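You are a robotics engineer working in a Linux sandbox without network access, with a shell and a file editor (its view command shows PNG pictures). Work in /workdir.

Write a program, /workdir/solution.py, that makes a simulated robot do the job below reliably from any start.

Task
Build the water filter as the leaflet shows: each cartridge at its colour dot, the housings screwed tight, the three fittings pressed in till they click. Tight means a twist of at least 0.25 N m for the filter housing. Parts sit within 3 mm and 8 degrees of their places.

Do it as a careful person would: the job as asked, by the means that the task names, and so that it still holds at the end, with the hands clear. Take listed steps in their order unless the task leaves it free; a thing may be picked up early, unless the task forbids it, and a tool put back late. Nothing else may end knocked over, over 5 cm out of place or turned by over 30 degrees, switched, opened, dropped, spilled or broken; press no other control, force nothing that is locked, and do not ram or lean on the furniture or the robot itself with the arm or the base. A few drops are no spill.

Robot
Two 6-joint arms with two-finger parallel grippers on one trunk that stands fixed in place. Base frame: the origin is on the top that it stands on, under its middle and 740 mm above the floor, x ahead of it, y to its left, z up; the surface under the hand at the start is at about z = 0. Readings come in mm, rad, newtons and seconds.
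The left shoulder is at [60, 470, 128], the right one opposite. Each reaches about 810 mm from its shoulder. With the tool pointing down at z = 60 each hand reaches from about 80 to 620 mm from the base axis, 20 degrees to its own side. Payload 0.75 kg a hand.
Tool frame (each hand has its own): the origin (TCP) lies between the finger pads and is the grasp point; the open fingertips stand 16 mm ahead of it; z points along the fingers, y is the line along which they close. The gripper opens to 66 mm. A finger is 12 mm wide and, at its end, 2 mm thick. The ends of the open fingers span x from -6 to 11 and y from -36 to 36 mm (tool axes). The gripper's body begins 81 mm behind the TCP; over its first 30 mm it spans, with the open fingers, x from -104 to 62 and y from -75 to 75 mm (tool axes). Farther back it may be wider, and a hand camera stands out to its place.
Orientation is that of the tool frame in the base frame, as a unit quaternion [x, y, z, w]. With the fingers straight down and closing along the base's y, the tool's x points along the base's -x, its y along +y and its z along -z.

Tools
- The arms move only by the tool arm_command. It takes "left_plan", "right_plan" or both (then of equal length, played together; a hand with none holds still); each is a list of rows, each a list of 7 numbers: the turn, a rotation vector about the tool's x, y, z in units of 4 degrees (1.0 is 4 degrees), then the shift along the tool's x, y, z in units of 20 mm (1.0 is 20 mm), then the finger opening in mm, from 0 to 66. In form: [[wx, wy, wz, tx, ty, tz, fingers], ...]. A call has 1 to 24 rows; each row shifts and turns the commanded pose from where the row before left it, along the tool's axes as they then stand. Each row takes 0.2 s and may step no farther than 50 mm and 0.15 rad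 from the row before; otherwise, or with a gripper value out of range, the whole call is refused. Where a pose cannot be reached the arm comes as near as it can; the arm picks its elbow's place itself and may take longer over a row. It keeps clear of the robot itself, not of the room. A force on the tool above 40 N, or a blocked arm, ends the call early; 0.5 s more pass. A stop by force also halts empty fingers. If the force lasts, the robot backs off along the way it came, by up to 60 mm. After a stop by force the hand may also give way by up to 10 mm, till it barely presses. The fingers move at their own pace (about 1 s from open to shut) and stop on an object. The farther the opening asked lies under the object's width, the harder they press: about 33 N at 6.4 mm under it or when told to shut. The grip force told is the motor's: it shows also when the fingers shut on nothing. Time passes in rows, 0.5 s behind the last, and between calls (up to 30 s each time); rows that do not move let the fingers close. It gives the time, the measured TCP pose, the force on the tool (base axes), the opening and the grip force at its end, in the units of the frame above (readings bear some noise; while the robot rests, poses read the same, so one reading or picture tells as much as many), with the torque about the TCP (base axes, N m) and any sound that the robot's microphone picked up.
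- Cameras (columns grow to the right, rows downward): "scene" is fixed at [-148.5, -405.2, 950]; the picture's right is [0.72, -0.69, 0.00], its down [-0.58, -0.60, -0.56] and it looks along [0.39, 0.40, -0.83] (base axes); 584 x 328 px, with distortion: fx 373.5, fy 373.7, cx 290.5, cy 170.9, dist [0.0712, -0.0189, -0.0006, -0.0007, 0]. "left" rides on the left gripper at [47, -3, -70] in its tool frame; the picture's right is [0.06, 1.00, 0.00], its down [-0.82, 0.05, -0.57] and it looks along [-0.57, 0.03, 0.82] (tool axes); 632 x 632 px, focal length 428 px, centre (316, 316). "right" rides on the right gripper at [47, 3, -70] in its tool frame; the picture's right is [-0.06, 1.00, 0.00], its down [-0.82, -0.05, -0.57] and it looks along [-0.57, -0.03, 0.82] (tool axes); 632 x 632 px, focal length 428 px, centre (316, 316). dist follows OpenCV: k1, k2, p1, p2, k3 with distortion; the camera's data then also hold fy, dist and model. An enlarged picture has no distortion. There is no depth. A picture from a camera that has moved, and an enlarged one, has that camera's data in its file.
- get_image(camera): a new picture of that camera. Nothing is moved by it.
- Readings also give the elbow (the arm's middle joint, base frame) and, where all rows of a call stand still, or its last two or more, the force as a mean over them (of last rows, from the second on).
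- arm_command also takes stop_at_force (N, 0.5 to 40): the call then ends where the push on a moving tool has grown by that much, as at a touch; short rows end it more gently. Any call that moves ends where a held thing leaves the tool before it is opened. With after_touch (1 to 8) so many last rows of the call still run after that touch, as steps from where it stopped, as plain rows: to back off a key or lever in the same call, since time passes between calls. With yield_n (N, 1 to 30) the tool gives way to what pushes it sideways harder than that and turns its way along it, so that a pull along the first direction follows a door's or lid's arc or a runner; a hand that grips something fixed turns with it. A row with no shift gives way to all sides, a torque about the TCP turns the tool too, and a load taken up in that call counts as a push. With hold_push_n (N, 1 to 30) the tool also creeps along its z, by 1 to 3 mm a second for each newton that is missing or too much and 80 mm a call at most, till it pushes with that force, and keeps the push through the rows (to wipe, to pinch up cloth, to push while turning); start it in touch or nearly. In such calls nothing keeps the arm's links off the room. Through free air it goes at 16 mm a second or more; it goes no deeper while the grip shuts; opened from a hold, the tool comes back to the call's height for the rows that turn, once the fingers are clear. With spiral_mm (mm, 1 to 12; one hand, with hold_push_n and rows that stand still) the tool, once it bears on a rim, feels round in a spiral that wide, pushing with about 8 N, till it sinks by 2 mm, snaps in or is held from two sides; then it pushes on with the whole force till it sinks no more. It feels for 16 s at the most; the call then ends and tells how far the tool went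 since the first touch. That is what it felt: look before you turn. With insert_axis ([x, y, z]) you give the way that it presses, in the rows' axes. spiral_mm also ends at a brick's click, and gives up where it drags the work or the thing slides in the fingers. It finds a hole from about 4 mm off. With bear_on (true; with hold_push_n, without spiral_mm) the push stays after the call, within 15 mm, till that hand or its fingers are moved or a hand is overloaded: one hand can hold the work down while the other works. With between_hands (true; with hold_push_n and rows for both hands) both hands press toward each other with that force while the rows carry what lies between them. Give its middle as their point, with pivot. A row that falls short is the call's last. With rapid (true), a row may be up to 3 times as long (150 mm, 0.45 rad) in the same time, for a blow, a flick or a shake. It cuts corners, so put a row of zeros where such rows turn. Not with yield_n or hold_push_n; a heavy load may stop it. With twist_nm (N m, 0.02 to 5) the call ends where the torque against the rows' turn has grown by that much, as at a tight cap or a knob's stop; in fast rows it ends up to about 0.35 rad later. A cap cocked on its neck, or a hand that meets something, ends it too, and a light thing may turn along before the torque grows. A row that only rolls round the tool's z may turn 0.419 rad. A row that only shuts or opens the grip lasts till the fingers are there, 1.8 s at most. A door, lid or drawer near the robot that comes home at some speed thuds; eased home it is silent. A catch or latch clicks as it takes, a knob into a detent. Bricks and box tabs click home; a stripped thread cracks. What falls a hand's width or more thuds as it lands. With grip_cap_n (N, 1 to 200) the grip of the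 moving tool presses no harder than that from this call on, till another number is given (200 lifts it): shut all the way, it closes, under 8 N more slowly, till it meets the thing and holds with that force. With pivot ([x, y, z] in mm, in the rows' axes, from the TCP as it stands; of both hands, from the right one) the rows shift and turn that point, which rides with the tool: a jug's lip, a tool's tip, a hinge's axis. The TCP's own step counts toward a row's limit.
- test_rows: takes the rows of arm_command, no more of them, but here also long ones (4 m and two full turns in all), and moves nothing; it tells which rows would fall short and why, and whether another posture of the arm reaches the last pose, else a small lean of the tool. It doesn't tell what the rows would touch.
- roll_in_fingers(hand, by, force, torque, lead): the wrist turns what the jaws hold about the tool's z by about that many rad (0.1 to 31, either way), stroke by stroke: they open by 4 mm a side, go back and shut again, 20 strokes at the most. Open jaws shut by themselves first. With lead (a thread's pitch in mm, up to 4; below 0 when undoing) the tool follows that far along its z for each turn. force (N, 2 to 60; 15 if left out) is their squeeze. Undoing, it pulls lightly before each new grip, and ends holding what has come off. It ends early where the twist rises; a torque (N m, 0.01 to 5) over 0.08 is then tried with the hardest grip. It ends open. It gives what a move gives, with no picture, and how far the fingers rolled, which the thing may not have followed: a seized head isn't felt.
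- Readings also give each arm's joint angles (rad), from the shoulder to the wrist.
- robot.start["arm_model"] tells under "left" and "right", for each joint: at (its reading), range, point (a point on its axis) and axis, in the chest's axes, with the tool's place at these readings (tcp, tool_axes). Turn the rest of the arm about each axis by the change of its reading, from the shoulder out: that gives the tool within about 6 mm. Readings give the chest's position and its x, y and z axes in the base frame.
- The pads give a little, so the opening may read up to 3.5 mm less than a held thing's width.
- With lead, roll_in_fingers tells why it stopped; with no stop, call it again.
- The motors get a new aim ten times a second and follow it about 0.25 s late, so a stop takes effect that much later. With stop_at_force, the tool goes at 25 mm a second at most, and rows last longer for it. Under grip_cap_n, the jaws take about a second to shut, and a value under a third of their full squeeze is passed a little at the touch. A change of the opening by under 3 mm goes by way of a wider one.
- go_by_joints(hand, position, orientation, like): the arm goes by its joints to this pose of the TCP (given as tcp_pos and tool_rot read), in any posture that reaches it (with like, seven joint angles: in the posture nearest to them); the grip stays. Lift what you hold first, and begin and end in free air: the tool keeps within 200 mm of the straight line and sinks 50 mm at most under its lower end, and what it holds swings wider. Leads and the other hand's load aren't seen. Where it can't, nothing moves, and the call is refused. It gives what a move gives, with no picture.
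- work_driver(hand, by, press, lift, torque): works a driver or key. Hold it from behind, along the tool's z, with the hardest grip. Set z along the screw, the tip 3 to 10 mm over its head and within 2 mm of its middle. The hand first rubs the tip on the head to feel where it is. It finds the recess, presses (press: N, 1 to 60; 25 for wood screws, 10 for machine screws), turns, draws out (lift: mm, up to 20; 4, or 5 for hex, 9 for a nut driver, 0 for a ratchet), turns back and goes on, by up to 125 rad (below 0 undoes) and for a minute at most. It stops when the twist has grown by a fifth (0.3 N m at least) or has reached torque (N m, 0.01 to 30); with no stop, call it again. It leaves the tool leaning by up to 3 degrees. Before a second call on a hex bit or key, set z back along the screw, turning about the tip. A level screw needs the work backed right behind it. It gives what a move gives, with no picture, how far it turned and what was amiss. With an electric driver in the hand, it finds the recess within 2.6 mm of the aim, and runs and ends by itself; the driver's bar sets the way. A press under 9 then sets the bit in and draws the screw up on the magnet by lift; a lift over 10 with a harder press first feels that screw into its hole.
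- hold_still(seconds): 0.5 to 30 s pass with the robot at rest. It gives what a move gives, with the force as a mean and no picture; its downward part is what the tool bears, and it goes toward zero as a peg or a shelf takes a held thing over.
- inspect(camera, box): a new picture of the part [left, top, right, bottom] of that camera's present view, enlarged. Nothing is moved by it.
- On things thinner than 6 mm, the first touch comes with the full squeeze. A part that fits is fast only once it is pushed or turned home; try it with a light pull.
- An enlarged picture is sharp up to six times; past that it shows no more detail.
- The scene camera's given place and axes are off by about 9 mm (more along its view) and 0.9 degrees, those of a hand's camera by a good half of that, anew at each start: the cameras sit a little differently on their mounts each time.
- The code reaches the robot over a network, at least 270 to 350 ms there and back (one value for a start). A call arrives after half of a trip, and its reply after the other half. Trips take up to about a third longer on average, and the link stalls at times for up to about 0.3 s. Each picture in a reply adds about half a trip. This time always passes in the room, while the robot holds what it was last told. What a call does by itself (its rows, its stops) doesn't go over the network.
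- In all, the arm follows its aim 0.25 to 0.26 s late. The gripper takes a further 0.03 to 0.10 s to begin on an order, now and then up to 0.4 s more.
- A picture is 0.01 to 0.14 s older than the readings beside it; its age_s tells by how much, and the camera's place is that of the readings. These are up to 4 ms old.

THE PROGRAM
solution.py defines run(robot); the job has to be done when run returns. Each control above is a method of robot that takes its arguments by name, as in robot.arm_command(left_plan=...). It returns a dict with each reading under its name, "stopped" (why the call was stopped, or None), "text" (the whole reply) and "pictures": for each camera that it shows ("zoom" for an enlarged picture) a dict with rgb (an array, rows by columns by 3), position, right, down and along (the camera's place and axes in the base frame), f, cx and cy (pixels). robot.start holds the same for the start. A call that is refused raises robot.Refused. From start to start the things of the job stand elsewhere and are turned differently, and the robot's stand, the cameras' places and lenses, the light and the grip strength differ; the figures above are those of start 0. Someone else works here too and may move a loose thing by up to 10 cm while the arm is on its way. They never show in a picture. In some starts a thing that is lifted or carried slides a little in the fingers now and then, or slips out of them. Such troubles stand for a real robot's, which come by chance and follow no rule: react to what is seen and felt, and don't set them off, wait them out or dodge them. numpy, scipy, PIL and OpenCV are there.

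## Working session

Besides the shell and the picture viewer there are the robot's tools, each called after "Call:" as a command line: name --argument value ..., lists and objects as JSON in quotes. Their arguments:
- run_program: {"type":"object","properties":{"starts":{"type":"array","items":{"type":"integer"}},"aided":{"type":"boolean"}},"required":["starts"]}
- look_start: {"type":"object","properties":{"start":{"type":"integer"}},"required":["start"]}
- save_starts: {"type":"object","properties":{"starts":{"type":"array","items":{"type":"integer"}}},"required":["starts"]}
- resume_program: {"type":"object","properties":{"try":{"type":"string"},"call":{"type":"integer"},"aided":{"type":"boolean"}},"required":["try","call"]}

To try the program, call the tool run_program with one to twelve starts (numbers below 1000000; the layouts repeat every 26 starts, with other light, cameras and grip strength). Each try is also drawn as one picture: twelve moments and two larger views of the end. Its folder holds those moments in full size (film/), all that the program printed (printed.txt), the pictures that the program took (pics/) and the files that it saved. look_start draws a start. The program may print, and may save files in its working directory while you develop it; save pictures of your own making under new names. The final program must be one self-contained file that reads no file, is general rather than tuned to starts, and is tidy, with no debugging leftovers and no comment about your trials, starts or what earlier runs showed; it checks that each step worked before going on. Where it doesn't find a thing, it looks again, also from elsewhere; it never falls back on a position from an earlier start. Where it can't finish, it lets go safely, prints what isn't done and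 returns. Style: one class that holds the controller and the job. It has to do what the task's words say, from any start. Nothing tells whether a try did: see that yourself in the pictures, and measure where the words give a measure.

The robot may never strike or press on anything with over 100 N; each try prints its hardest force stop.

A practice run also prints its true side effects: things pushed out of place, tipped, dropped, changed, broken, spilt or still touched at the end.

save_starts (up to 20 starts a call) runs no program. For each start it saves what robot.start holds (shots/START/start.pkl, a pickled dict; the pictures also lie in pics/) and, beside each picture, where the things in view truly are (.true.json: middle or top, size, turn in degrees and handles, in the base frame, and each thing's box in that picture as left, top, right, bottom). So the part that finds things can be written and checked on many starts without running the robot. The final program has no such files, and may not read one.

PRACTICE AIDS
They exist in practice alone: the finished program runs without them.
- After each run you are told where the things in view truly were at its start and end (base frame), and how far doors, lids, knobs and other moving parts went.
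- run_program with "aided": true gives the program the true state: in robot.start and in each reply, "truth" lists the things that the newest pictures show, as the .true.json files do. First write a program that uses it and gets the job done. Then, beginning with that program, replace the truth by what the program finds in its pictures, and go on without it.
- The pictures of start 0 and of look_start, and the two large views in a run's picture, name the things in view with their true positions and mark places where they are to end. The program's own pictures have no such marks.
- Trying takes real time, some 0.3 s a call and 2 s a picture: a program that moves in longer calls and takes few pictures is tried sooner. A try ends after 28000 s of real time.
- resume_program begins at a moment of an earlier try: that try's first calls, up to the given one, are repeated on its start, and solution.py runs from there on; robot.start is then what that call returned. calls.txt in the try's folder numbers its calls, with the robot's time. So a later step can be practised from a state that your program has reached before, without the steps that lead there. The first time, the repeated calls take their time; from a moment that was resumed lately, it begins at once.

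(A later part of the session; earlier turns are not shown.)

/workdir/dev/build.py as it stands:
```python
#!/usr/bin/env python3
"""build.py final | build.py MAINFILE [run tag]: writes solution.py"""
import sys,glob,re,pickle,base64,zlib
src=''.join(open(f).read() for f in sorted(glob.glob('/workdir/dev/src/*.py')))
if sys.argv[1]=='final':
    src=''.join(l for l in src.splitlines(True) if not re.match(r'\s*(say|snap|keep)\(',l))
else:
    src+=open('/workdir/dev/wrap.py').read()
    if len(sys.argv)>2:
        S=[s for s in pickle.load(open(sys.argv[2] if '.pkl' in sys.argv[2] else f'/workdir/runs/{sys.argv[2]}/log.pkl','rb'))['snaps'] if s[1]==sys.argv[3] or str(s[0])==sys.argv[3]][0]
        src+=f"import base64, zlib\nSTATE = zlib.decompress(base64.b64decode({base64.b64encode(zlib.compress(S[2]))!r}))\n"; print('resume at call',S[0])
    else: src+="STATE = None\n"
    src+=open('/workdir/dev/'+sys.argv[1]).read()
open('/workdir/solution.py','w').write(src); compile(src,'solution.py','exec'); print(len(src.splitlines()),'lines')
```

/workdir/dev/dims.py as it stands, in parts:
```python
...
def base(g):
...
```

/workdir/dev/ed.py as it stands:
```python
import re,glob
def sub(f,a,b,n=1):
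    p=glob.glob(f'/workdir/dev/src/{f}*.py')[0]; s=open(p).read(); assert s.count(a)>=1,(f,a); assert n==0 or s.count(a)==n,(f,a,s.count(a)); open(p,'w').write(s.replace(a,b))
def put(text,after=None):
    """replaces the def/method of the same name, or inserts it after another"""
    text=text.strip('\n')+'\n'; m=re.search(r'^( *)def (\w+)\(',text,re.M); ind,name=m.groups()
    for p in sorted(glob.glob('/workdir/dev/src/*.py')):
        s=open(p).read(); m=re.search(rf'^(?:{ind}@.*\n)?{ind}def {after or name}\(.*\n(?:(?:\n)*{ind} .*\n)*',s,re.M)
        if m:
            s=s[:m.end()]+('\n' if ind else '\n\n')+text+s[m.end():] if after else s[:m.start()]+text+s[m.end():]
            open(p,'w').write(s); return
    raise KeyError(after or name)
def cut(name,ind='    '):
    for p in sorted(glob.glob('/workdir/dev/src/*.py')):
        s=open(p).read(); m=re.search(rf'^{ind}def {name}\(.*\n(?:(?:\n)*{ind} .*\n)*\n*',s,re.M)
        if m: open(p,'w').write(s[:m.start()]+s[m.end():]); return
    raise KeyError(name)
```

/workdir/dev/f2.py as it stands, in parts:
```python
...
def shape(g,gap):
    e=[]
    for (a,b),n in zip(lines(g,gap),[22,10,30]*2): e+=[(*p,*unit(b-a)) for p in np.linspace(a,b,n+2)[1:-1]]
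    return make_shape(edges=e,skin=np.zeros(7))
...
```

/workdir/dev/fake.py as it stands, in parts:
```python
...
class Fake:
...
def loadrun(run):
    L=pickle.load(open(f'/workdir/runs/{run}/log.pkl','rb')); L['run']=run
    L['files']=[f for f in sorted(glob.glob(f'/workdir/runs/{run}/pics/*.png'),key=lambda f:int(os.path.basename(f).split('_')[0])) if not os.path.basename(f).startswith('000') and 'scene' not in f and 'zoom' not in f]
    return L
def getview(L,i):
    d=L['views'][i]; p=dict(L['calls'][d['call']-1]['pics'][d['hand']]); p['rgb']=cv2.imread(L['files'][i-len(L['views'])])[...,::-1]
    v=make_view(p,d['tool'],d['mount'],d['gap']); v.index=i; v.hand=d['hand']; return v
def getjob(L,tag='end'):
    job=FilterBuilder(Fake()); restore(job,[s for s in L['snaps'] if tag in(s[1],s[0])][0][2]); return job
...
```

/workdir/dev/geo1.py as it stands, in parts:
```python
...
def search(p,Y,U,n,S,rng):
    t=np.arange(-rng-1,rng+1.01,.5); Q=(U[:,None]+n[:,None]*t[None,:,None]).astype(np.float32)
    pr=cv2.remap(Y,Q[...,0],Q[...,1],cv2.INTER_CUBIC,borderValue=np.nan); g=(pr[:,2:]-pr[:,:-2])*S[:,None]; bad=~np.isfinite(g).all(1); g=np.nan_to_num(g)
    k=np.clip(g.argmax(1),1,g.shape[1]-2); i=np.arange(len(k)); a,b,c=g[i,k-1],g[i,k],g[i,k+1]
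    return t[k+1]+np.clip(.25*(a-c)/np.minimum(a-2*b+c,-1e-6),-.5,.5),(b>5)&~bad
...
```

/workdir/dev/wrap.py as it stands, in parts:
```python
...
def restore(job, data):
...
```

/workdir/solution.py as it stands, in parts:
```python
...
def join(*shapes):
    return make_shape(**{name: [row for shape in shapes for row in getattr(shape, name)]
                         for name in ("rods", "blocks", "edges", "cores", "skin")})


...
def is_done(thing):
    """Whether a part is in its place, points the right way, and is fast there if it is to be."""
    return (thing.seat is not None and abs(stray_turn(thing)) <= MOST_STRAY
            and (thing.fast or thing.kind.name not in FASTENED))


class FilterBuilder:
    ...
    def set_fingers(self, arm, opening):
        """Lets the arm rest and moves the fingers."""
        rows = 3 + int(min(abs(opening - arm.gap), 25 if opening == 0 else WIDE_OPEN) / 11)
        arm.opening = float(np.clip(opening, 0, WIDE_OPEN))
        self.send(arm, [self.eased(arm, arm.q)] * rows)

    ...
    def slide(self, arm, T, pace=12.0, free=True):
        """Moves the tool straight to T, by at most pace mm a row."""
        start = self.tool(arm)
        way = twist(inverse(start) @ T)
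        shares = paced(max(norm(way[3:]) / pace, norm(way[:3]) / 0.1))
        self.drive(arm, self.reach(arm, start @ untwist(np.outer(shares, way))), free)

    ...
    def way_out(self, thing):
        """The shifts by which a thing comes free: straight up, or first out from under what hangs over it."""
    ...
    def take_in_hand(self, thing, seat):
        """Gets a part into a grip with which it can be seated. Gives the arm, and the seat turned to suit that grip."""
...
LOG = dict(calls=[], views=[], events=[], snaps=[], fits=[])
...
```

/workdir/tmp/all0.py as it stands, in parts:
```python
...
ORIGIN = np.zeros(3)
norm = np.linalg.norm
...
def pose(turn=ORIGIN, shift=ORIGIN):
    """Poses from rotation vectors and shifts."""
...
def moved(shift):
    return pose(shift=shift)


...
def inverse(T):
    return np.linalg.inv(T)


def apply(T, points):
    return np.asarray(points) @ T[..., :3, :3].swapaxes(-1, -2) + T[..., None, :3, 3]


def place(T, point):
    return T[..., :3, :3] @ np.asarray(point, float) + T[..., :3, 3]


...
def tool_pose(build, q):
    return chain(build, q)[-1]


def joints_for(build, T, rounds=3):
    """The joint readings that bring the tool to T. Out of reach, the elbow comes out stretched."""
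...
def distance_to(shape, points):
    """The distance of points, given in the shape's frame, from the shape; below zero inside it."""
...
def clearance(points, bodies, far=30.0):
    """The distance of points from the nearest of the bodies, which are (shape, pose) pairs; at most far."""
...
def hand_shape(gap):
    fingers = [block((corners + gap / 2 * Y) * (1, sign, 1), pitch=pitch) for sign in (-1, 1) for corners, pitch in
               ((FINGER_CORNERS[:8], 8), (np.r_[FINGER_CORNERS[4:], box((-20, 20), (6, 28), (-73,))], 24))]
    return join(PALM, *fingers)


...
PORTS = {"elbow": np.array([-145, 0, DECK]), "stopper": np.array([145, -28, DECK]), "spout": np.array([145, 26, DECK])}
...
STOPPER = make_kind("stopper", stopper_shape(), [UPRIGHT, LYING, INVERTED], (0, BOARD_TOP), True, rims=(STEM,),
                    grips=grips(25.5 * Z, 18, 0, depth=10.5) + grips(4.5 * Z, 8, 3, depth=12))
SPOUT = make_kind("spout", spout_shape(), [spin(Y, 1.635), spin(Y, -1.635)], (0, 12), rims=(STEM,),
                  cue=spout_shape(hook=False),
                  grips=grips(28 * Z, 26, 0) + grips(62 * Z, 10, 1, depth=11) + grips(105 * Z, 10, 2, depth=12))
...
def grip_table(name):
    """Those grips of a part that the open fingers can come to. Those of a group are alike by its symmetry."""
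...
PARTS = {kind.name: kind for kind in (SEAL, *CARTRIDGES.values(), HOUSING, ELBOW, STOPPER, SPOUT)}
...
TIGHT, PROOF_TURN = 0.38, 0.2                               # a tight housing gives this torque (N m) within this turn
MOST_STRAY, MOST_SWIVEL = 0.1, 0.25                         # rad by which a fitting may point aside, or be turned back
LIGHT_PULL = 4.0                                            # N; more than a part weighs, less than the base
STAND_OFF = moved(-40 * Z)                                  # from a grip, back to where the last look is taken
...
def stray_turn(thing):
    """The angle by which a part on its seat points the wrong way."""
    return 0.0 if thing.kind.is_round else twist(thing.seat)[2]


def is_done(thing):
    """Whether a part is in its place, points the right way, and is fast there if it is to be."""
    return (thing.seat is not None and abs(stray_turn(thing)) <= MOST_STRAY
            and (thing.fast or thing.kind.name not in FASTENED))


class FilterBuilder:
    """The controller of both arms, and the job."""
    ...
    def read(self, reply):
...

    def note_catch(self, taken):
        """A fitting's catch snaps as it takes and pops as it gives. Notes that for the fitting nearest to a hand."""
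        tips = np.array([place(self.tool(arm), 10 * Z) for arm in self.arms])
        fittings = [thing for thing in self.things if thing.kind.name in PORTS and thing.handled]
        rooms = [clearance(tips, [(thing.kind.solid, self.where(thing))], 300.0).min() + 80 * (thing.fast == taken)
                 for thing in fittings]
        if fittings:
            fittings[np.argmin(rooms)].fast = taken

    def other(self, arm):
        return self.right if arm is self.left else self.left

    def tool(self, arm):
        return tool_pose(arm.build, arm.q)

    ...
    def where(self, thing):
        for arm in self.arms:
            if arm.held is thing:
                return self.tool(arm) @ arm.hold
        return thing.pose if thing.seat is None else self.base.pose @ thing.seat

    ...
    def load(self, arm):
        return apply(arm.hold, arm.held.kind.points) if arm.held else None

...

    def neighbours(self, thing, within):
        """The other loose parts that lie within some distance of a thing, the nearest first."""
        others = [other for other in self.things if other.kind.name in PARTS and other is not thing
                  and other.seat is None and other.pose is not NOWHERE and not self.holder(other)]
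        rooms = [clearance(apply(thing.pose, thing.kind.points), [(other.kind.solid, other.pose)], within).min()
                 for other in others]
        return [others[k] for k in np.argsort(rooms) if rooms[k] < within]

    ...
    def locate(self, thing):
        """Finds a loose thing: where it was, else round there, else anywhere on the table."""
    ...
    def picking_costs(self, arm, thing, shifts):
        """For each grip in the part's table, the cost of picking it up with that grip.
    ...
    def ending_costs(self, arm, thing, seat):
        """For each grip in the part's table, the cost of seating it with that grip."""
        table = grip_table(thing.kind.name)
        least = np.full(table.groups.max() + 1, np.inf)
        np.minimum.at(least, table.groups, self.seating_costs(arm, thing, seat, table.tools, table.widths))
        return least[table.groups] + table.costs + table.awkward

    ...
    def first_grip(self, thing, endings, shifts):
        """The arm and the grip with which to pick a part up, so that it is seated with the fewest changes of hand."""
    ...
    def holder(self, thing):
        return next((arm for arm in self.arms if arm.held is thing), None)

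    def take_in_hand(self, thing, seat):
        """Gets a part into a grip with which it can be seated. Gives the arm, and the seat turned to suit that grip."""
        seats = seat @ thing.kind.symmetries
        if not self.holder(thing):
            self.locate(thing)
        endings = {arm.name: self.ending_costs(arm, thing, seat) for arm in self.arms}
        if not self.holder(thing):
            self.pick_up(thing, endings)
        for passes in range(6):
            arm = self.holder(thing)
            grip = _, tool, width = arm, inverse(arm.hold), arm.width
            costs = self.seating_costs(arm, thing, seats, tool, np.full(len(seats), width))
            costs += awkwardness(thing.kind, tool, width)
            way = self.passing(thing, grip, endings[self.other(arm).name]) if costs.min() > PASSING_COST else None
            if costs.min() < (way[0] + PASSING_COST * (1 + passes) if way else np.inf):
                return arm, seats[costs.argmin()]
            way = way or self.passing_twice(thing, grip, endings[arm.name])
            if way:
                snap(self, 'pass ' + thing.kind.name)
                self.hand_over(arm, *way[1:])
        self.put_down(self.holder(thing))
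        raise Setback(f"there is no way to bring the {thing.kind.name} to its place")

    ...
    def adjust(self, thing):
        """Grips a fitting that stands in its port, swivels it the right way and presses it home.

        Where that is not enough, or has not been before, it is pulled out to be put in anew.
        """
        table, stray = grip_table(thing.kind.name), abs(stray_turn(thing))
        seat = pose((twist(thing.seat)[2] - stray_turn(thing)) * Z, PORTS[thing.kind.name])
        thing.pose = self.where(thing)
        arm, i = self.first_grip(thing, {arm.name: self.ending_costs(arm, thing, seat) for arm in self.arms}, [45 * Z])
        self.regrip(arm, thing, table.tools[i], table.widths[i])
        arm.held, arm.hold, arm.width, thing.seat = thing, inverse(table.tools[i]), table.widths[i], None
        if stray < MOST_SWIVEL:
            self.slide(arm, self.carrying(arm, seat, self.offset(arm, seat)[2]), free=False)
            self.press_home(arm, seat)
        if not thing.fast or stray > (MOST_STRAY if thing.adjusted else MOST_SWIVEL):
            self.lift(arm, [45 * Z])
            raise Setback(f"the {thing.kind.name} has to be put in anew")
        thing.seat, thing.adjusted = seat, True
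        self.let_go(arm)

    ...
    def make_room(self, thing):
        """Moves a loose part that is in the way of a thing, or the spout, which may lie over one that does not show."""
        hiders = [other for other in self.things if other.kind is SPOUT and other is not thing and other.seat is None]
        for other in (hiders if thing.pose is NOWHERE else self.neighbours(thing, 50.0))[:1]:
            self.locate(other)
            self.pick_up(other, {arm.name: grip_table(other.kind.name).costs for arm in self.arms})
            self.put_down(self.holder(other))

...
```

View /workdir/tmp/a.png

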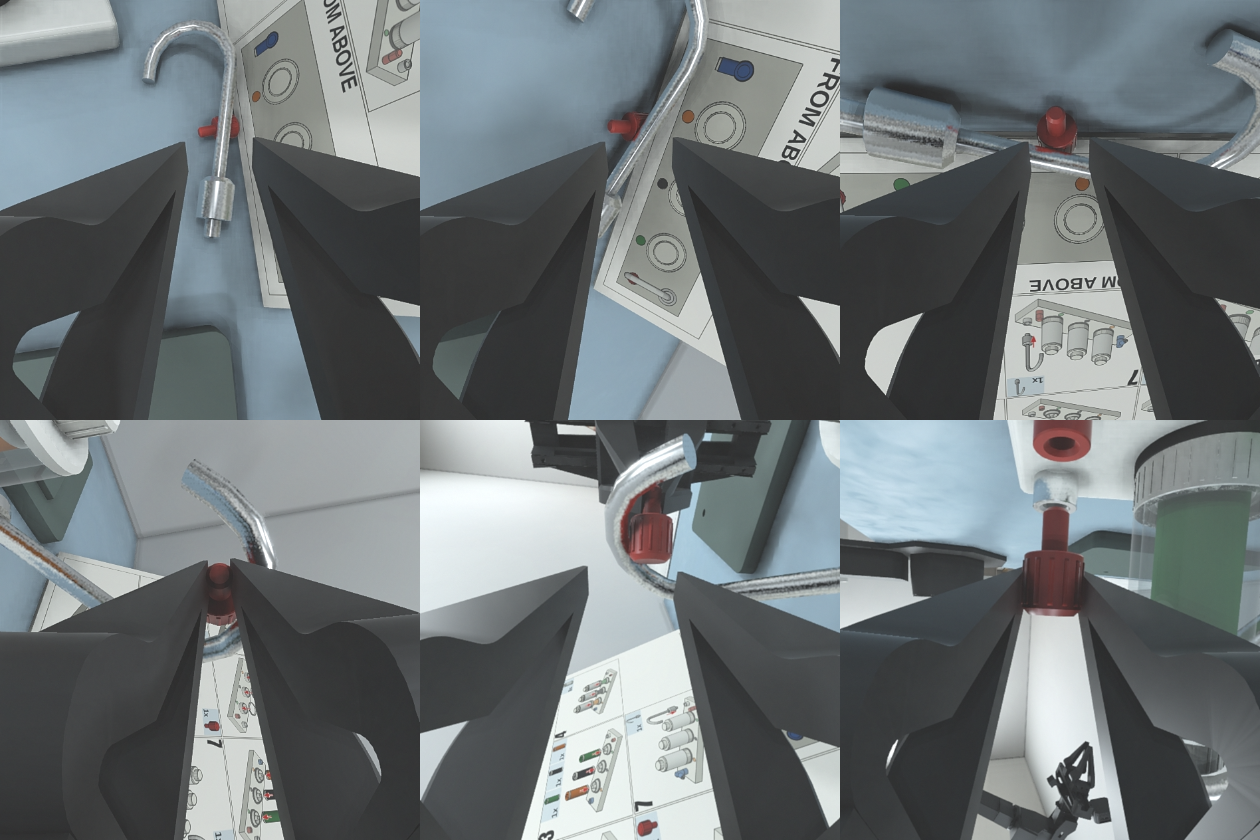

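```bash
cd /workdir/dev; W=130 ./ev 041_168 "fit#|\] base|\] hold" | sed -n '/hover spout/,$p' | head -60; echo; W=130 ./ev 041_170 "fit#|\] base" | sed -n '/before stopper/,/before spout/p' | head -70; echo;  W=130 ./ev 041_169 "fit#|\] base|\] hold" | grep -B4 -A4 "no free way"
```

```text
[811] SNAP hover spout
[812] offset [-2.86 -0.95 34.62] tilt [-0.03 -0.3 0.08]
[816] lowered to 21.00 [0.59 0.77 20.4] [-0.6 0.1 -1.6] 
[816] offset [0.46 0.58 20.48] tilt [0.26 -0.44 -0.28]
[818] lowered to 17.00 [-0.52 -1.09 16.22] [-0.3 0.2 -1.7] 
[820] lowered to 5.00 [-0.46 0.1 5.63] [-0.1 -2. -2.2] 
[820] offset [-0.65 -0.13 5.6] tilt [0.3 -0.26 -0.69]
[820] SNAP in spout
[821] robot: heard: snap
[822] lowered to -3 [-0.39 -0.33 -0.21] [0.6 3.4 2.5] 
[822] offset [-0.69 -0.27 -0.15] tilt [0.04 0.07 -0.7]
[829] examined spout [0.1 0.01 7.07 0.02 0.03 -0.07] 0.65 0.59
[833] examined spout [0.03 0.04 6.67 0.03 -0.1 -0.26] 0.72 0.68
[833] SNAP adjust
[833] grips [159 1] [104, 0] [159 1] 4.95
[833] pick left 10 cost 2.72 4.95 lean 30.00 [0. 0. 45.]
[838] at grip [-0.03 -0.08 -0.13 0.46 1.41 0.03]
[839] gap 8.50 of 10
[846] examined spout [0.18 0.11 6.9 -0.04 0.18 -0.33] 0.67 0.61
[850] examined spout [0.1 -0.13 7.16 -0.42 0.38 -0.74] 0.62 0.52
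[855] examined spout [0.12 0.13 -0.72 0.14 0.07 -0.14] 0.73 0.67
[855] SNAP adjust
[855] grips [159 1] [104, 0] [159 1] 5.98
[855] pick left 10 cost 3.51 5.98 lean 30.00 [0. 0. 45.]
[862] at grip [-0.12 0.09 -0.22 0.36 0.57 -0.03]
[863] gap 9.00 of 10
[867] SETBACK the spout holds on to the base
[867] SNAP setback
[875] examined spout [0.16 0.12 6.72 -0.24 -0.05 0.2] 0.62 0.58
[879] examined spout [0.07 0.02 6.96 0.06 0.03 -0.01] 0.66 0.56
[879] SNAP adjust
[879] grips [157 1] [103, 0] [157 1] 6.75
[879] pick left 10 cost 3.90 6.75 lean 29.96 [0. 0. 45.]
[885] at grip [0.22 0.03 -0.03 0.02 -0.04 0.52]
[886] gap 8.80 of 10
[888] robot: heard: pop
[888] SETBACK the spout has to be put in anew
[888] SNAP setback
[889] robot: heard: thud | stopped in row 18 (left hand): the held thing left the tool; the commanded pose is now the measured one
[905] discover spout [(0.07, array([266., 63., 34.])), (0.07, array([269., 113., 20.])), (0.03, array([289., 136., 23.]))]
[911] discover spout [(0.16, array([412., 261., 26.])), (0.15, array([399., 269., 21.])), (0.07, array([236., 9., 15.]))]
[915] discover spout [(0.68, array([406., 321., 29.])), (0.68, array([406., 321., 30.])), (0.25, array([398., 266., 30.]))]
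[915] grips [56 0] [100, 0] [56 0] 18.50
[915] pick left 10 cost 9.98 18.50 lean 39.49 [0. 0. 45.]
[925] at grip [-0.1 -0.2 0.14 -0.46 0.88 0.]
[926] gap 9.00 of 10
[929] SNAP hover spout
[930] offset [0.48 -1.27 34.41] tilt [-0.33 -0.14 0.94]
[933] lowered to 21.00 [0.43 1.53 20.19] [-1.1 0.3 -1.3] 
[933] offset [0.17 1.34 20.] tilt [0.22 -0.39 -0.04]
[935] lowered to 17.00 [-0.8 -0.82 16.86] [-0.5 0.2 -0.5] 
[937] lowered to 5.00 [-0.41 -0.72 4.49] [0.6 -0.5 -0.6] 
[937] offset [-0.44 -0.16 4.74] tilt [0.82 -0.39 -0.34]
[937] SNAP in spout
[938] robot: heard: snap
[939] lowered to -3 [-0.67 0.01 -0.02] [-0.3 2.9 3.2] 
[939] offset (True, None) [-0.08 -0.16 -0.25] tilt [0.52 -0.44 0.36]
[945] examined spout [0.08 0.07 -0.03 -0.04 0.21 0.22] 0.64 0.55
[947] END [('oracar', -86, 0, 78, 14), ('housea', 0, 1, 31, 93), ('blacar', -1, 0, 78, 240), ('housea', 84, 1, 31, 105), ('grecar'
[947] SNAP end

[699] SNAP before stopper
[706] grips [8 149] [120, 144] [8 149] 1.84
[706] pick right 18 cost 0.92 1.84 lean 44.78 [0. 0. 45.]
[712] at grip [0.05 -0.15 -0.18 -0.88 -0.95 0.09]
[713] gap 16.40 of 18
[716] SNAP hover stopper
[717] hold [-0.22 -0.33 0.21 1. -0.04 -0.06]
[717] offset [2.03 -2.37 34.98] tilt [-0.17 -0.35 -0.26]
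[720] lowered to 21.00 [-0.4 0.06 21.86] [1.1 0.9 0.8] 
[720] hold [0.02 0.1 -0.03 0.05 -0. -0.1]
[720] offset [-0.56 -0.25 21.78] tilt [0.04 -0.28 -0.25]
[722] lowered to 17.00 [-0.53 -0.01 16.72] [-1.7 -2.6 -0.5] 
[724] lowered to 5.00 [-0.71 1.04 7.2] [-1.2 -1.3 -0.1] 
[724] hold [0.1 0.02 -0.13 0.01 0. -0.03]
[724] offset [-0.52 1.83 7.04] tilt [-0.13 -0.42 0.45]
[724] SNAP in stopper
[725] robot: heard: snap
[726] lowered to -3 [-0.23 1.94 -0.41] [-0.9 -0.6 0.9] 
[726] hold [-0.39 0.87 0.56 1.37 -0.03 -2.59]
[726] offset [0.19 -1.5 0.68] tilt [0.55 0.42 0.26]
[733] examined stopper [-0.23 -0.29 0. 0.19 -0.06 -0.22] 0.80 0.81
[733] SNAP before spout
[796] SNAP before stopper
[801] examined stopper [-0.1 0.11 -0. -0.19 0.35 -0.83] 0.75 0.69
[801] SNAP adjust
[801] grips [0 12] [0, 72] [0 12] 3.29
[801] pick right 18 cost 1.65 3.29 lean 60.02 [0. 0. 45.]
[810] at grip [-0.15 -0.2 -0.1 0.08 0.67 0.34]
[811] gap 16.60 of 18
[814] lowered to -3 [-0.17 -0.17 -1.18] [-0.7 -3.7 1.5] 
[816] lowered to -6 [-0.33 -0.12 -1.22] [-2.8 -3.6 3.6] 
[818] lowered to 2 [-0.43 -0.11 -1.06] [1.5 1.9 -1.7] 
[820] lowered to -7 [0.13 0.61 -1.56] [-5. -6.7 4.4] sway
[822] lowered to -11 [1.06 2. -1.44] [-4.4 -7.2 7.6] sway
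[825] robot: heard: pop
[825] SETBACK the stopper holds on to the base
[825] SNAP setback
[835] examined stopper [-10.37 6.25 0.03 0.23 -0.75 9.07] 0.68 0.64
[840] examined stopper [-11.32 6.5 0.02 -0.17 -0.29 10.01] 0.67 0.64
[840] SETBACK the stopper does not sit right
[840] SNAP setback
[847] grips [0 11] [0, 72] [0 11] 5.46
[847] pick right 18 cost 2.32 5.46 lean 63.79 [0. 0. 45.]
[856] at grip [-0.01 -0.15 0.01 -0.15 -0.62 -0.24]
[857] gap 16.20 of 18
[859] SNAP hover stopper
[860] hold [-0.19 1.46 0.83 -0.21 -0.09 0.83]
[860] offset [-2.03 0.35 33.32] tilt [-1.5 1.08 0.32]
[863] lowered to 21.00 [-0.32 -0.35 18.02] [0.1 0.2 0.1] 
[863] hold [0.07 -3.89 -0.2 0.81 0.04 -0.89]
[863] offset [0.19 0.96 17.17] tilt [3.36 -0.26 0.2]
[865] lowered to 17.00 [0.96 1.05 16.88] [0.9 0.9 -0.9] 
[867] lowered to 5.00 [0.41 2.31 5.92] [1.6 2.7 0.2] 
[867] hold [0.01 -0.41 -0.01 0.06 0.03 -0.14]
[867] offset [0.02 2.45 5.95] tilt [3.18 -1.6 1.28]
[867] SNAP in stopper
[868] robot: heard: snap
[869] lowered to -3 [0.5 2.66 0.8] [-2.9 -3.9 5.8] 
[869] hold [0.15 2.94 -0.34 0.44 0.08 -0.97]
[869] offset [0.95 -0.34 0.03] tilt [-0.44 -3.32 2.4]
[877] examined stopper [0.03 0.06 0. -0.04 0.03 -0.42] 0.70 0.65
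[879] END [('housea', -85, -1, 31, 272), ('oracar', -85, 0, 78, 89), ('housea', 1, 0, 31, 271), ('blacar', 0, 0, 78, 273), ('house
[879] SNAP end

[731] pick right 26 cost 0.17 16.60 lean 19.45 [-30. 0. 45.]
[738] at grip [-0.08 0.1 0.06 0.33 0.65 0.11]
[739] gap 24.80 of 26
[742] SNAP pass spout
[743] SETBACK there is no free way for the right arm
[743] SNAP setback
[743] SNAP pass spout
[745] SETBACK there is no free way for the right arm
[745] SNAP setback
[747] SNAP pass spout
[756] at grip [0.05 0.27 0.08 0.45 -0.07 -0.75]
[757] gap 8.80 of 10
```

```bash
cd /workdir/dev; cat > u28.py <<'E'
from fake import *
L=loadrun(sys.argv[1]); last={}
for i,c in enumerate(L['calls']):
    if i<int(sys.argv[2]) or i>int(sys.argv[3]): continue
    tr={t['name']:t for t in c['r'].get('truth') or []}
    for n in sys.argv[4:]:
        n=[k for k in tr if k.endswith(n)]
        if n:
            t=tr[n[0]]; v=np.r_[t['centre'],t['yaw']]
            if n[0] not in last or abs(v-last[n[0]]).max()>1.1: last[n[0]]=v; print(i+1,n[0].split()[-1],v.astype(int).tolist(),end='; ')
print()
E
python u28.py 041_start168 815 895 spout base; W=130 ./ev 041_170 "fit#|\] base" | sed -n '/before spout/,/before stopper/p' | tail -32; python u28.py 041_start170 770 800 spout stopper base
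```

```text
816 spout [223, 201, 132, 80]; 816 base [177, 60, 26, 73]; 817 spout [223, 201, 128, 80]; 819 spout [223, 200, 117, 80]; 821 spout [223, 201, 112, 80]; 865 spout [220, 200, 149, 80]; 865 base [177, 71, 45, 73]; 867 spout [224, 206, 112, 80]; 867 base [178, 65, 26, 73]; 888 spout [224, 207, 155, 80]; 888 base [177, 68, 26, 73]; 889 spout [411, 319, 30, 77]; 
[741] pick right 10 cost 1.62 14.33 lean 36.89 [0. 0. 45.]
[748] at grip [-0.23 -0.24 -0.03 -0.18 0.09 -4.29]
[749] gap 9.00 of 10
[750] SNAP pass spout
[755] hold [0.35 1.69 0.25 1.63 0.1 4.58]
[757] hold [-0.05 1.28 1.24 0.72 -0.47 0.46]
[763] at grip [0.03 -0.3 0.1 -1.18 -1.67 -0.26]
[764] gap 24.70 of 26
[769] SNAP hover spout
[770] hold [0.86 3.79 0.23 -0.46 0.29 1.81]
[770] offset [-2.81 -1.18 34.53] tilt [3.78 0.4 -1.37]
[775] lowered to 21.00 [-0.93 -0.12 21.99] [-0.4 1.4 0.3] 
[775] hold [0.08 0.36 0.02 0.02 -0.01 -0.03]
[775] offset [-0.85 1.23 22.38] tilt [0.36 0.47 0.39]
[777] lowered to 17.00 [0.83 -0.64 20.6] [-0.4 0.3 -0.4] 
[779] lowered to 5.00 [0.14 -1.15 11.] [-3.1 2.5 5.] 
[779] hold [-0.01 -0.02 -0.01 0.48 -0.12 -0.61]
[779] offset (True, False) [0. -0.41 10.83] tilt [-1.01 0.44 0.56]
[782] lowered to 5.00 [-0.27 0.28 3.92] [0.3 -0.7 -0.5] sway
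[782] hold [-0.06 0.17 0.02 0.07 -0.01 -0.09]
[782] offset [0.09 0.59 4.49] tilt [-0.64 0.94 1.64]
[782] SNAP in spout
[784] lowered to -3 [0.21 -0.3 1.49] [-4.9 4.6 3.9] 
[786] lowered to -6 [-0.01 -0.74 0.59] [-4.5 5.1 5.7] 
[787] robot: heard: pop
[788] lowered to 2 [0.14 -0.86 0.83] [-0.3 0.1 0.] 
[789] robot: heard: snap
[790] lowered to -7 [0.55 -1.7 0.68] [-4.9 5.3 8.1] sway
[790] hold [-0.11 2.45 -0.02 -0.41 -0.04 -0.43]
[790] offset [0.23 -1.19 0.04] tilt [-0.36 -0.02 0.35]
[796] examined spout [0.06 0.04 -1.36 0.05 -0.55 -0.55] 0.63 0.59
[796] SNAP before stopper
771 spout [414, 44, 138, 5]; 771 stopper [420, 19, 44, 53]; 771 base [273, 29, 26, 7]; 772 spout [414, 46, 135, 5]; 773 spout [416, 46, 136, 5]; 774 spout [416, 46, 134, 5]; 776 spout [418, 45, 132, 6]; 778 spout [417, 45, 123, 5]; 781 spout [417, 46, 116, 6]; 783 spout [418, 45, 113, 6]; 787 spout [416, 45, 112, 5]; 
```

```bash
cd /workdir/dev; cat > u29.py <<'E'
import re,glob
for f in sorted(glob.glob('../runs/03[79]_*/events.txt')+glob.glob('../runs/04*/events.txt')):
    s=open(f).read()
    for k in ('spout','elbow'):
        m=re.search(rf'SNAP before {k}(.*?)examined {k} \[(.*?)\]',s,re.S)
        if not m: continue
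        yaw=float(m[2].split()[2])
        if abs(yaw)>2.8: print(f.split('/')[2],k,yaw,'passes',m[1].count('SNAP pass'),re.findall(r'of (\d+)',m[1]),'last tilt',re.findall(r'tilt \[(.*?)\]',m[1])[-1].split()[2], 'adjust' if 'SNAP adjust' in s else '')
E
python u29.py; grep -l "SNAP adjust" ../runs/*/events.txt; W=130 ./ev 041_168 "fit#.* base|\] base" | sed -n '/before spout/,/in spout/p' | cut -c1-90 | head -30
```

```text
037_start101 elbow 5.67 passes 1 ['14', '18'] last tilt 1.05 adjust
037_start86 spout -6.11 passes 2 ['26', '10', '26'] last tilt 0.56 adjust
037_start92 elbow 4.72 passes 1 ['14', '18'] last tilt -0.11 
037_start94 elbow 7.31 passes 1 ['14', '18'] last tilt 0.78 adjust
037_start95 spout -6.37 passes 2 ['10', '26', '26'] last tilt 2.85 adjust
039_start117 elbow 10.88 passes 1 ['14', '18'] last tilt 0.8 adjust
039_start118 elbow 5.82 passes 1 ['10', '18'] last tilt 2.17 adjust
039_start119 elbow 3.73 passes 1 ['14', '18'] last tilt -0.5 
039_start140 elbow 5.33 passes 1 ['14', '18'] last tilt 1. 
040_start127 elbow 5.72 passes 1 ['14', '18'] last tilt 0.16 
040_start129 spout 5.24 passes 2 ['26', '26', '10'] last tilt 0.35 
040_start129 elbow 3.44 passes 1 ['14', '18'] last tilt -0.11 
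040_start131 spout -3.98 passes 1 ['10', '26'] last tilt -0.68 
040_start135 elbow 2.9 passes 1 ['14', '18'] last tilt 0.02 
041_start156 spout 3.66 passes 1 ['26', '10'] last tilt 0.38 
041_start163 elbow -2.84 passes 1 ['10', '18'] last tilt -4.29 
041_start166 spout -5.76 passes 1 ['26', '10'] last tilt 0.34 adjust
041_start166 elbow 2.81 passes 1 ['14', '18'] last tilt -0.5 adjust
041_start168 spout 7.07 passes 1 ['26', '10'] last tilt -0.7 adjust
041_start169 elbow 7.78 passes 1 ['14', '18'] last tilt 0.28 adjust
041_start173 elbow 3.39 passes 1 ['14', '18'] last tilt 2.96 
../runs/034_start60/events.txt
../runs/035_start38/events.txt
../runs/036_start68/events.txt
../runs/037_start101/events.txt
../runs/037_start83/events.txt
../runs/037_start86/events.txt
../runs/037_start94/events.txt
../runs/037_start95/events.txt
../runs/039_start117/events.txt
../runs/039_start118/events.txt
../runs/039_start123/events.txt
../runs/041_start166/events.txt
../runs/041_start168/events.txt
../runs/041_start169/events.txt
../runs/041_start170/events.txt
[775] SNAP before spout
[784] fit#333 spout m0.79 t0.76 q0.75 n383 [0.6 0.3 -2.4] true-[2.8 -3. 1.4]
[784] fit#334 spout m0.79 t0.76 q0.75 n383 [0. 0. -0.] true-[2.7 -3. 1.4]
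[784] fit#335 spout m0.79 t0.76 q0.75 n383 [0. 0. -0.] true-[2.7 -3. 1.4]
[784] grips [0 17] [103, 0] [0 17] 60.35
[784] pick right 26 cost 0.35 14.10 lean 27.80 [-30. 0. 45.]
[787] fit#336 spout m0.86 t0.82 q0.83 n168 [1.2 0.5 0.] true-[1.6 -3.5 1.4]
[790] at grip [0.08 0.32 -0.43 0.97 -1.65 0.53]
[791] gap 24.60 of 26
[794] SNAP pass spout
[798] fit#337 spout m0.56 t0.61 q0.58 n118 [1.7 0.3 -3.8] true-[1.8 -1.1 4.5]
[798] fit#338 spout m0.36 t0.37 q0.35 n125 [2.2 1.7 -0.4] true-[1.3 -2.5 1.1]
[798] fit#339 spout m0.37 t0.37 q0.35 n125 [2.2 1.7 -0.3] true-[1.3 -2.5 1.1]
[798] fit#340 spout m0.37 t0.37 q0.35 n125 [2.2 1.7 -0.3] true-[1.3 -2.5 1.1]
[798] hold [-0.46 4.72 0.49 -1.28 -0.15 0.48]
[800] fit#341 spout m0.76 t0.71 q0.74 n167 [-0.9 -0.9 1.2] true-[2.5 -0.2 3.4]
[800] fit#342 spout m0.75 t0.71 q0.73 n167 [-0.8 -1. 0.7] true-[2.4 0. 4.]
[800] hold [-0.04 -0.33 0.08 0.34 -0.2 -1.48]
[805] at grip [0.16 0.03 0. 0.94 -0.88 -0.7]
[806] gap 8.80 of 10
[811] SNAP hover spout
[812] fit#343 spout m0.73 t0.75 q0.77 n124 [-0.5 -1.7 0.5] true-[4.2 2.6 1.9]
[812] fit#344 spout m0.73 t0.75 q0.77 n124 [-0.6 -1.8 0.5] true-[4.2 2.6 1.9]
[812] hold [-0.04 0.09 0.02 -1.82 -0.01 0.45]
[812] offset [-2.86 -0.95 34.62] tilt [-0.03 -0.3 0.08]
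[816] lowered to 21.00 [0.59 0.77 20.4] [-0.6 0.1 -1.6] 
[816] fit#346 spout m0.71 t0.73 q0.74 n124 [-0. -0.1 -0.] true-[4.6 2.1 1.2]
[816] fit#347 spout m0.71 t0.73 q0.74 n124 [-0. -0.1 -0.] true-[4.6 2.1 1.2]
[816] hold [0.01 0.15 -0.01 -0.08 -0.01 0.04]
[816] offset [0.46 0.58 20.48] tilt [0.26 -0.44 -0.28]
```

```bash
cd /workdir/dev; cat > u30.py <<'E'
import re,glob,pickle
for f in sorted(glob.glob('../runs/03[4-9]_*/events.txt')+glob.glob('../runs/04*/events.txt')):
    s=open(f).read(); run=f.split('/')[2]
    try: L=pickle.load(open(f.replace('events.txt','log.pkl'),'rb'))
    except Exception as e: print(run,e); continue
    h=[(i+1,c['extra'][-60:]) for i,c in enumerate(L['calls']) if c['name']=='get_image' and 'heard' in c['extra']]
    if h: print(run,'IMG',h)
    snd=re.findall(r'heard: ([a-z, ]+)',s)
    if any('pop' in x for x in snd): print(run,'sounds',[x.strip() for x in snd])
    for m in re.finditer(r'examined (\w+) \[([^\n]*?)\][^\n]*\n\[\d+\] SNAP adjust.*?of (\d+)(?=.*?examined \w+ \[(.*?)\])',s,re.S):
        print(run,'adjust',m[1],m[2].split()[2],'grip',m[3],'->',m[4].split()[2])
E
python u30.py
```

```text
034_start60 sounds ['pop', 'snap', 'pop', 'snap', 'pop', 'snap', 'pop', 'snap']
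034_start60 adjust spout 160.27 grip 10 -> 2.35
034_start60 adjust spout -0.54 grip 10 -> 8.82
034_start60 adjust spout 0.05 grip 10 -> -0.42
034_start60 adjust spout 0.7 grip 10 -> 1.69
034_start60 adjust spout 0. grip 10 -> 0.72
034_start60 adjust spout -0.02 grip 10 -> -0.12
034_start60 adjust spout -0.11 grip 10 -> 15.98
034_start60 adjust spout 0.32 grip 10 -> 16.07
035_start38 adjust stopper -0. grip 18 -> 0.
036_start68 adjust elbow 6.61 grip 18 -> 3.03
037_start101 sounds ['snap', 'pop', 'snap', 'snap', 'snap']
037_start101 adjust elbow 5.53 grip 18 -> 6.12
037_start101 adjust elbow 0.25 grip 18 -> 1.42
037_start83 adjust stopper 0. grip 18 -> 0.
037_start86 sounds ['snap', 'snap', 'snap', 'pop', 'snap']
037_start86 adjust spout -5.84 grip 26 -> -0.25
037_start94 adjust elbow 7.6 grip 18 -> -1.48
037_start95 sounds ['snap', 'snap', 'snap', 'pop', 'snap']
037_start95 adjust spout -6.48 grip 26 -> 0.12
039_start117 sounds ['snap', 'pop', 'snap', 'snap', 'snap']
039_start117 adjust elbow 10.92 grip 14 -> 1.66
039_start118 adjust elbow 5.9 grip 14 -> 0.76
039_start123 sounds ['snap', 'snap', 'snap', 'pop', 'snap']
039_start123 adjust spout -0.97 grip 26 -> -0.16
041_start166 sounds ['snap', 'snap', 'snap', 'pop', 'snap']
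041_start166 adjust spout -6.29 grip 26 -> 0.3
041_start168 sounds ['snap', 'snap', 'snap', 'pop', 'thud', 'snap']
041_start168 adjust spout 6.67 grip 10 -> 6.9
041_start168 adjust spout -0.72 grip 10 -> 6.72
041_start168 adjust spout 6.96 grip 10 -> -0.03
041_start169 sounds ['snap', 'pop', 'snap', 'snap', 'snap']
041_start169 adjust elbow 8.34 grip 14 -> 1.7
041_start170 sounds ['snap', 'snap', 'pop', 'snap', 'pop', 'snap']
041_start170 adjust stopper -0. grip 18 -> 0.03
```

```bash
cd /workdir/dev; cat > u31.py <<'E'
from fake import *
import re
al=set()
for f in glob.glob('../runs/*/events.txt'): al|=set(re.findall(r'heard: ([^|\n]+)',open(f).read()))
print(al)
L=loadrun('041_start170')
job=FilterBuilder(Fake()); restore(job,[s for s in L['snaps'] if s[1]=='in spout'][0][2])
arm=[a for a in job.arms if a.held][0]; st=[t for t in job.things if t.kind is STOPPER][0]
for i in range(778,793):
    c=L['calls'][i-1]; r=c['r']
    if arm.name+'_tool_rot' not in r: continue
    T=pose(Rotation.from_quat(r[arm.name+'_tool_rot']).as_rotvec(),r[arm.name+'_tcp_pos']); q=joints_for(arm.drawn,moved(arm.trim)@T,1); tool=tool_pose(arm.build,q)
    d=distance_to(hand_shape(round(r[arm.name+'_finger_gap'])),apply(inverse(tool)@job.where(st),STOPPER.points)).min()
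    print(i,c['extra'],'hand-stopper',d.round(1),r[arm.name+'_contact_force'],[(t['name'][-7:],t['centre']) for t in r.get('truth') or [] if t['name'][-5:] in('spout','opper')])
L=loadrun('041_start168'); job=getjob(L,833); t=[t for t in job.things if t.kind is SPOUT][0]; t.pose=job.where(t); tab=grip_table('spout')
for a in job.arms:
    c=job.picking_costs(a,t,[45*Z])+job.ending_costs(a,t,moved(PORTS['spout'])); print(a.name,[(w,c[tab.widths==w].min()) for w in (10,26)],job.picking_costs(a,t,[45*Z])[tab.widths==26].min())
E
python u31.py
```

```text
{'snap', 'pop', 'thud ', 'thud', 'thud, thud, thud', 'snap ', 'thud, thud ', 'pop '}
778  hand-stopper 39.1 [-3.1, 2.5, 5.0] [('r spout', [417.0, 45.0, 123.0]), ('stopper', [420.0, 19.0, 44.0])]
780  hand-stopper 38.7 [1.0, 0.0, -2.5] [('r spout', [417.0, 45.0, 122.0]), ('stopper', [420.0, 18.0, 44.0])]
781  hand-stopper 36.3 [0.3, -0.7, -0.5] [('r spout', [417.0, 46.0, 116.0]), ('stopper', [420.0, 19.0, 44.0])]
783  hand-stopper 34.8 [-4.9, 4.6, 3.9] [('r spout', [418.0, 45.0, 113.0])]
785  hand-stopper 34.4 [-4.5, 5.1, 5.7] [('r spout', [417.0, 45.0, 112.0])]
787 heard: pop hand-stopper 34.5 [-0.3, 0.1, 0.0] [('r spout', [416.0, 45.0, 112.0])]
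789 heard: snap hand-stopper 34.3 [-4.9, 5.3, 8.1] [('r spout', [416.0, 44.0, 112.0])]
791  hand-stopper 34.1 [1.7, -1.2, -0.7] [('r spout', [416.0, 44.0, 112.0])]
792  hand-stopper 73.2 [2.1, -0.8, -1.2] [('r spout', [416.0, 44.0, 112.0])]
left [(10, 4.9481739633955515), (26, 6.417247311886672)] 1.9612921820800397
right [(10, inf), (26, inf)] inf
```

```bash
cd /workdir/dev; python - <<'E'
from ed import *
put('''
    def note_catch(self, taken):
        """A fitting's catch snaps as it takes and pops as it gives. Notes that for the likeliest fitting at hand."""
        tips = np.array([place(self.tool(arm), 10 * Z) for arm in self.arms])
        fittings = [thing for thing in self.things if thing.kind.name in PORTS and thing.handled]

        def doubt(thing):
            T = self.where(thing)
            away = norm(T[:3, 3] - place(self.base.pose, PORTS[thing.kind.name])) > 6
            return clearance(tips, [(thing.kind.solid, T)], 300.0).min() + 80 * (away and thing.fast == taken)

        if fittings:
            min(fittings, key=doubt).fast = taken
''')
sub('e_','''MOST_STRAY, MOST_SWIVEL = 0.1, 0.25                         # rad by which a fitting may point aside, or be turned back
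''','''GOOD_STRAY, MOST_STRAY = 0.1, 0.127                         # rad that a fitting may point aside; more once adjusted
MOST_SWIVEL = 0.25                                          # rad by which a fitting may be turned in its port
''')
sub('e_','''abs(stray_turn(thing)) <= MOST_STRAY
''','''abs(stray_turn(thing)) <= (MOST_STRAY if thing.adjusted else GOOD_STRAY)
''')
sub('i_','''        arm, i = self.first_grip(thing, {arm.name: self.ending_costs(arm, thing, seat) for arm in self.arms}, [45 * Z])
''','''        weak = 6 * (table.widths < 12)    # a thin tube would turn in the fingers
        endings = {arm.name: self.ending_costs(arm, thing, seat) + weak for arm in self.arms}
        arm, i = self.first_grip(thing, endings, [45 * Z])
''')
put('''
    def is_covered(self, thing):
        """Whether another loose part lies over a thing, and would be lifted with it."""
        column = apply(thing.pose, thing.kind.points) + np.linspace(ORIGIN, 48 * Z, 17)[:, None]
        rooms = [clearance(column, [(other.kind.solid, other.pose)]).min(1) for other in self.neighbours(thing, 50.0)]
        return any(room.min() < min(room[0], 0) - 1.5 for room in rooms)
''',after='neighbours')
sub('i_','''        if not self.holder(thing):
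            self.locate(thing)
        endings''','''        if not self.holder(thing):
            self.locate(thing)
            if self.is_covered(thing):
                self.make_room(thing)
                self.locate(thing)
        endings''')
E
cat > u32.py <<'E'
from fake import *
import re
for run in sorted(os.listdir('../runs')):
    if not run.startswith(('037','039','040','041')): continue
    L=loadrun(run)
    for e in L['events']:
        m=re.match(r'\[(\d+)\] grips',e)
        if m:
            call=int(m[1]); fs=[f for f in L['fits'] if f['call']==call]
            if not fs: continue
            s=[s for s in L['snaps'] if s[0]<=call][-1]
            job=FilterBuilder.__new__(FilterBuilder); job.left=Record(); restore(job,s[2])
            for f in fs:
                ts=[t for t in job.things if t.kind.name==f['kind'] and t.seat is None]
                if not ts: t=None; continue
                t=min(ts,key=lambda t:norm((t.pose-f['pose'])[:3,3])); t.pose=f['pose']
            if t and t.kind.name in PARTS and job.neighbours(t,8.0):
                column = apply(t.pose, t.kind.points) + np.linspace(ORIGIN, 48 * Z, 17)[:, None]
                print(run,call,t.kind.name,job.is_covered(t),[(o.kind.name,clearance(column,[(o.kind.solid,o.pose)]).min(1)[:6].round(1)) for o in job.neighbours(t,8.0)])
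            elif t and t.kind.name in PARTS and job.is_covered(t): print('!!',run,call)
E
python u32.py; W=120 ./ev 041_163 "fit#|\] base" | grep -B14 -A3 "does not sit right" | head -40
```

```text
037_start86 817 stopper True [('spout', array([ 1.6, -1.3, -3.9, -3.7, -2.9, -3.8]))]
037_start86 823 spout False [('stopper', array([ 3. ,  5.5,  8.2, 11. , 13.8, 16.7]))]
037_start86 845 stopper True [('spout', array([-0.5, -2.8, -4.2, -3.5, -3.1, -3.8]))]
037_start96 629 elbow False [('spout', array([0.1, 0.3, 0.5, 0.6, 0.4, 0.7]))]
039_start122 602 elbow False [('spout', array([ 0.2,  0.3, -0.1,  0.2,  0.4,  0.6]))]
041_start164 761 stopper True [('spout', array([-0.1, -3.1, -3.6, -3.6, -4.1, -4.6]))]
041_start174 600 elbow False [('spout', array([1. , 1. , 0.5, 0.7, 1.4, 1.7]))]
[112] hold [0.22 -7.47 -0.35 0.94 -0.32 1.21]
[112] offset [-0.01 0.04 7.5] tilt [-6.3 -3.89 0.32]
[118] lowered to 23 [0.65 -0.26 26.57] [-2. 1.5 -1.6] 
[118] hold [0.21 -0.62 0.48 0.43 0.33 -1.19]
[118] offset [0.83 -0.71 27.84] tilt [-0.4 0.14 -0.58]
[120] lowered to 19 [-0.58 0.65 22.33] [-0.9 0.8 -0.7] 
[122] lowered to 7 [-0.41 1.74 11.08] [0.1 2. 0.8] 
[122] hold [0.85 4.51 0.57 -4.09 0.08 2.17]
[122] offset [-0.03 0.26 7.35] tilt [3.57 3.88 -0.18]
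[122] SNAP in seal
[122] hold [-0.23 0.63 -0.14 -0.22 -0.07 0.06]
[122] offset [-0.04 0.27 7.24] tilt [4.25 3.95 -0.19]
[129] examined seal [-10.53 -5.71 -0.02 0.01 -0.46 7.7] 0.81 0.84
[133] examined seal [-15.52 -6.49 0.01 -0.12 -0.29 8.69] 0.84 0.90
[133] SETBACK the seal does not sit right
[133] SNAP setback
[138] grips [5 49] [192, 384] [5 49] 0.52
[138] pick right 55 cost 0.37 0.52 lean 2.79 [0. 0. 45.]
```

```bash
cd /workdir/dev; cat > u33.py <<'E'
from fake import *
def mk(run,tag):
    L=loadrun(run); job=getjob(L,tag)
    for a in job.arms: job.robot.T[a.name]=moved(-a.trim)@tool_pose(a.drawn,a.q); job.robot.gap[a.name]=a.gap; a.aim=a.q; a.view=getview(L,5)
    return L,job
L,job=mk('041_start170','in spout'); arm=[a for a in job.arms if a.held][0]
show=lambda:print([(t.kind.name,t.fast) for t in job.things if t.kind.name in PORTS])
job.note_catch(False); show(); job.note_catch(True); show()
L,job=mk('041_start170','hover spout'); job.note_catch(False); show()
L,job=mk('041_start164',719)
st,sp=[[t for t in job.things if t.kind is k][0] for k in (STOPPER,SPOUT)]
sp.pose=L['fits'][304]['pose']; st.pose=L['fits'][307]['pose']
FilterBuilder.locate=lambda s,t:None
FilterBuilder.look=lambda s,a:a.view
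lib.fit_resting=lambda v,k,T,*a,**kw:Record(pose=T,merit=1,match=1)
FilterBuilder.see_hold=lambda *a:True; FilterBuilder.see_base=lambda *a:True
og=FilterBuilder.grip
def grip(s,arm,thing,tool,width): s.slide(arm,s.where(thing)@tool); s.set_fingers(arm,width)
FilterBuilder.grip=grip; job.whim=1.0
print(job.way_out(sp)); arm,seat=job.take_in_hand(st,moved(PORTS['stopper'])); print(arm.name,place(sp.pose,SPOUT.shape.middle),sp.pose[2,:3])
L,job=mk('041_start168',833); t=[t for t in job.things if t.kind is SPOUT][0]; job.adjust(t); print(is_done(t))
print('\n'.join(LOG['events']))
E
python u33.py; python build.py final; python lint.py 1 | tail -3; grep -cE "\b(say|snap|keep)\(" ../solution.py
```

```text
[('elbow', True), ('spout', False), ('stopper', True)]
[('elbow', True), ('spout', True), ('stopper', True)]
[('elbow', True), ('spout', False), ('stopper', False)]
[[ 0.  0. 45.]]
left [348.89 -79.3   10.89] [ 1.   -0.   -0.06]
True
[0] grips [ 7 38] [1044, 1044] [ 7 38] 1.36
[0] pick right 26 cost 1.36 1.36 lean 23.39 [ 0.  0. 45.]
[0] grips [ 2 15] [48, 0] [ 2 15] 61.25
[0] pick right 8 cost 3.53 19.64 lean 29.35 [ 0.  0. 45.]
[0] SNAP pass stopper
[0] grips [159   1] [104, 0] [159   1] 6.42
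[0] pick left 26 cost 3.50 6.42 lean 59.99 [ 0.  0. 45.]
2066 lines
unused ['cartridge_shape', 'run']
unused methods {'build', '__init__'}
long lines 0
0
```

```bash
cd /workdir/dev; rm -rf src_042; cp -r src src_042; cp ../solution.py final_042.py; tail -5 ../solution.py
```

```text
        print(f"Not done: {undone}" if undone else "The filter is built.")


def run(robot):
    FilterBuilder(robot).build()
```

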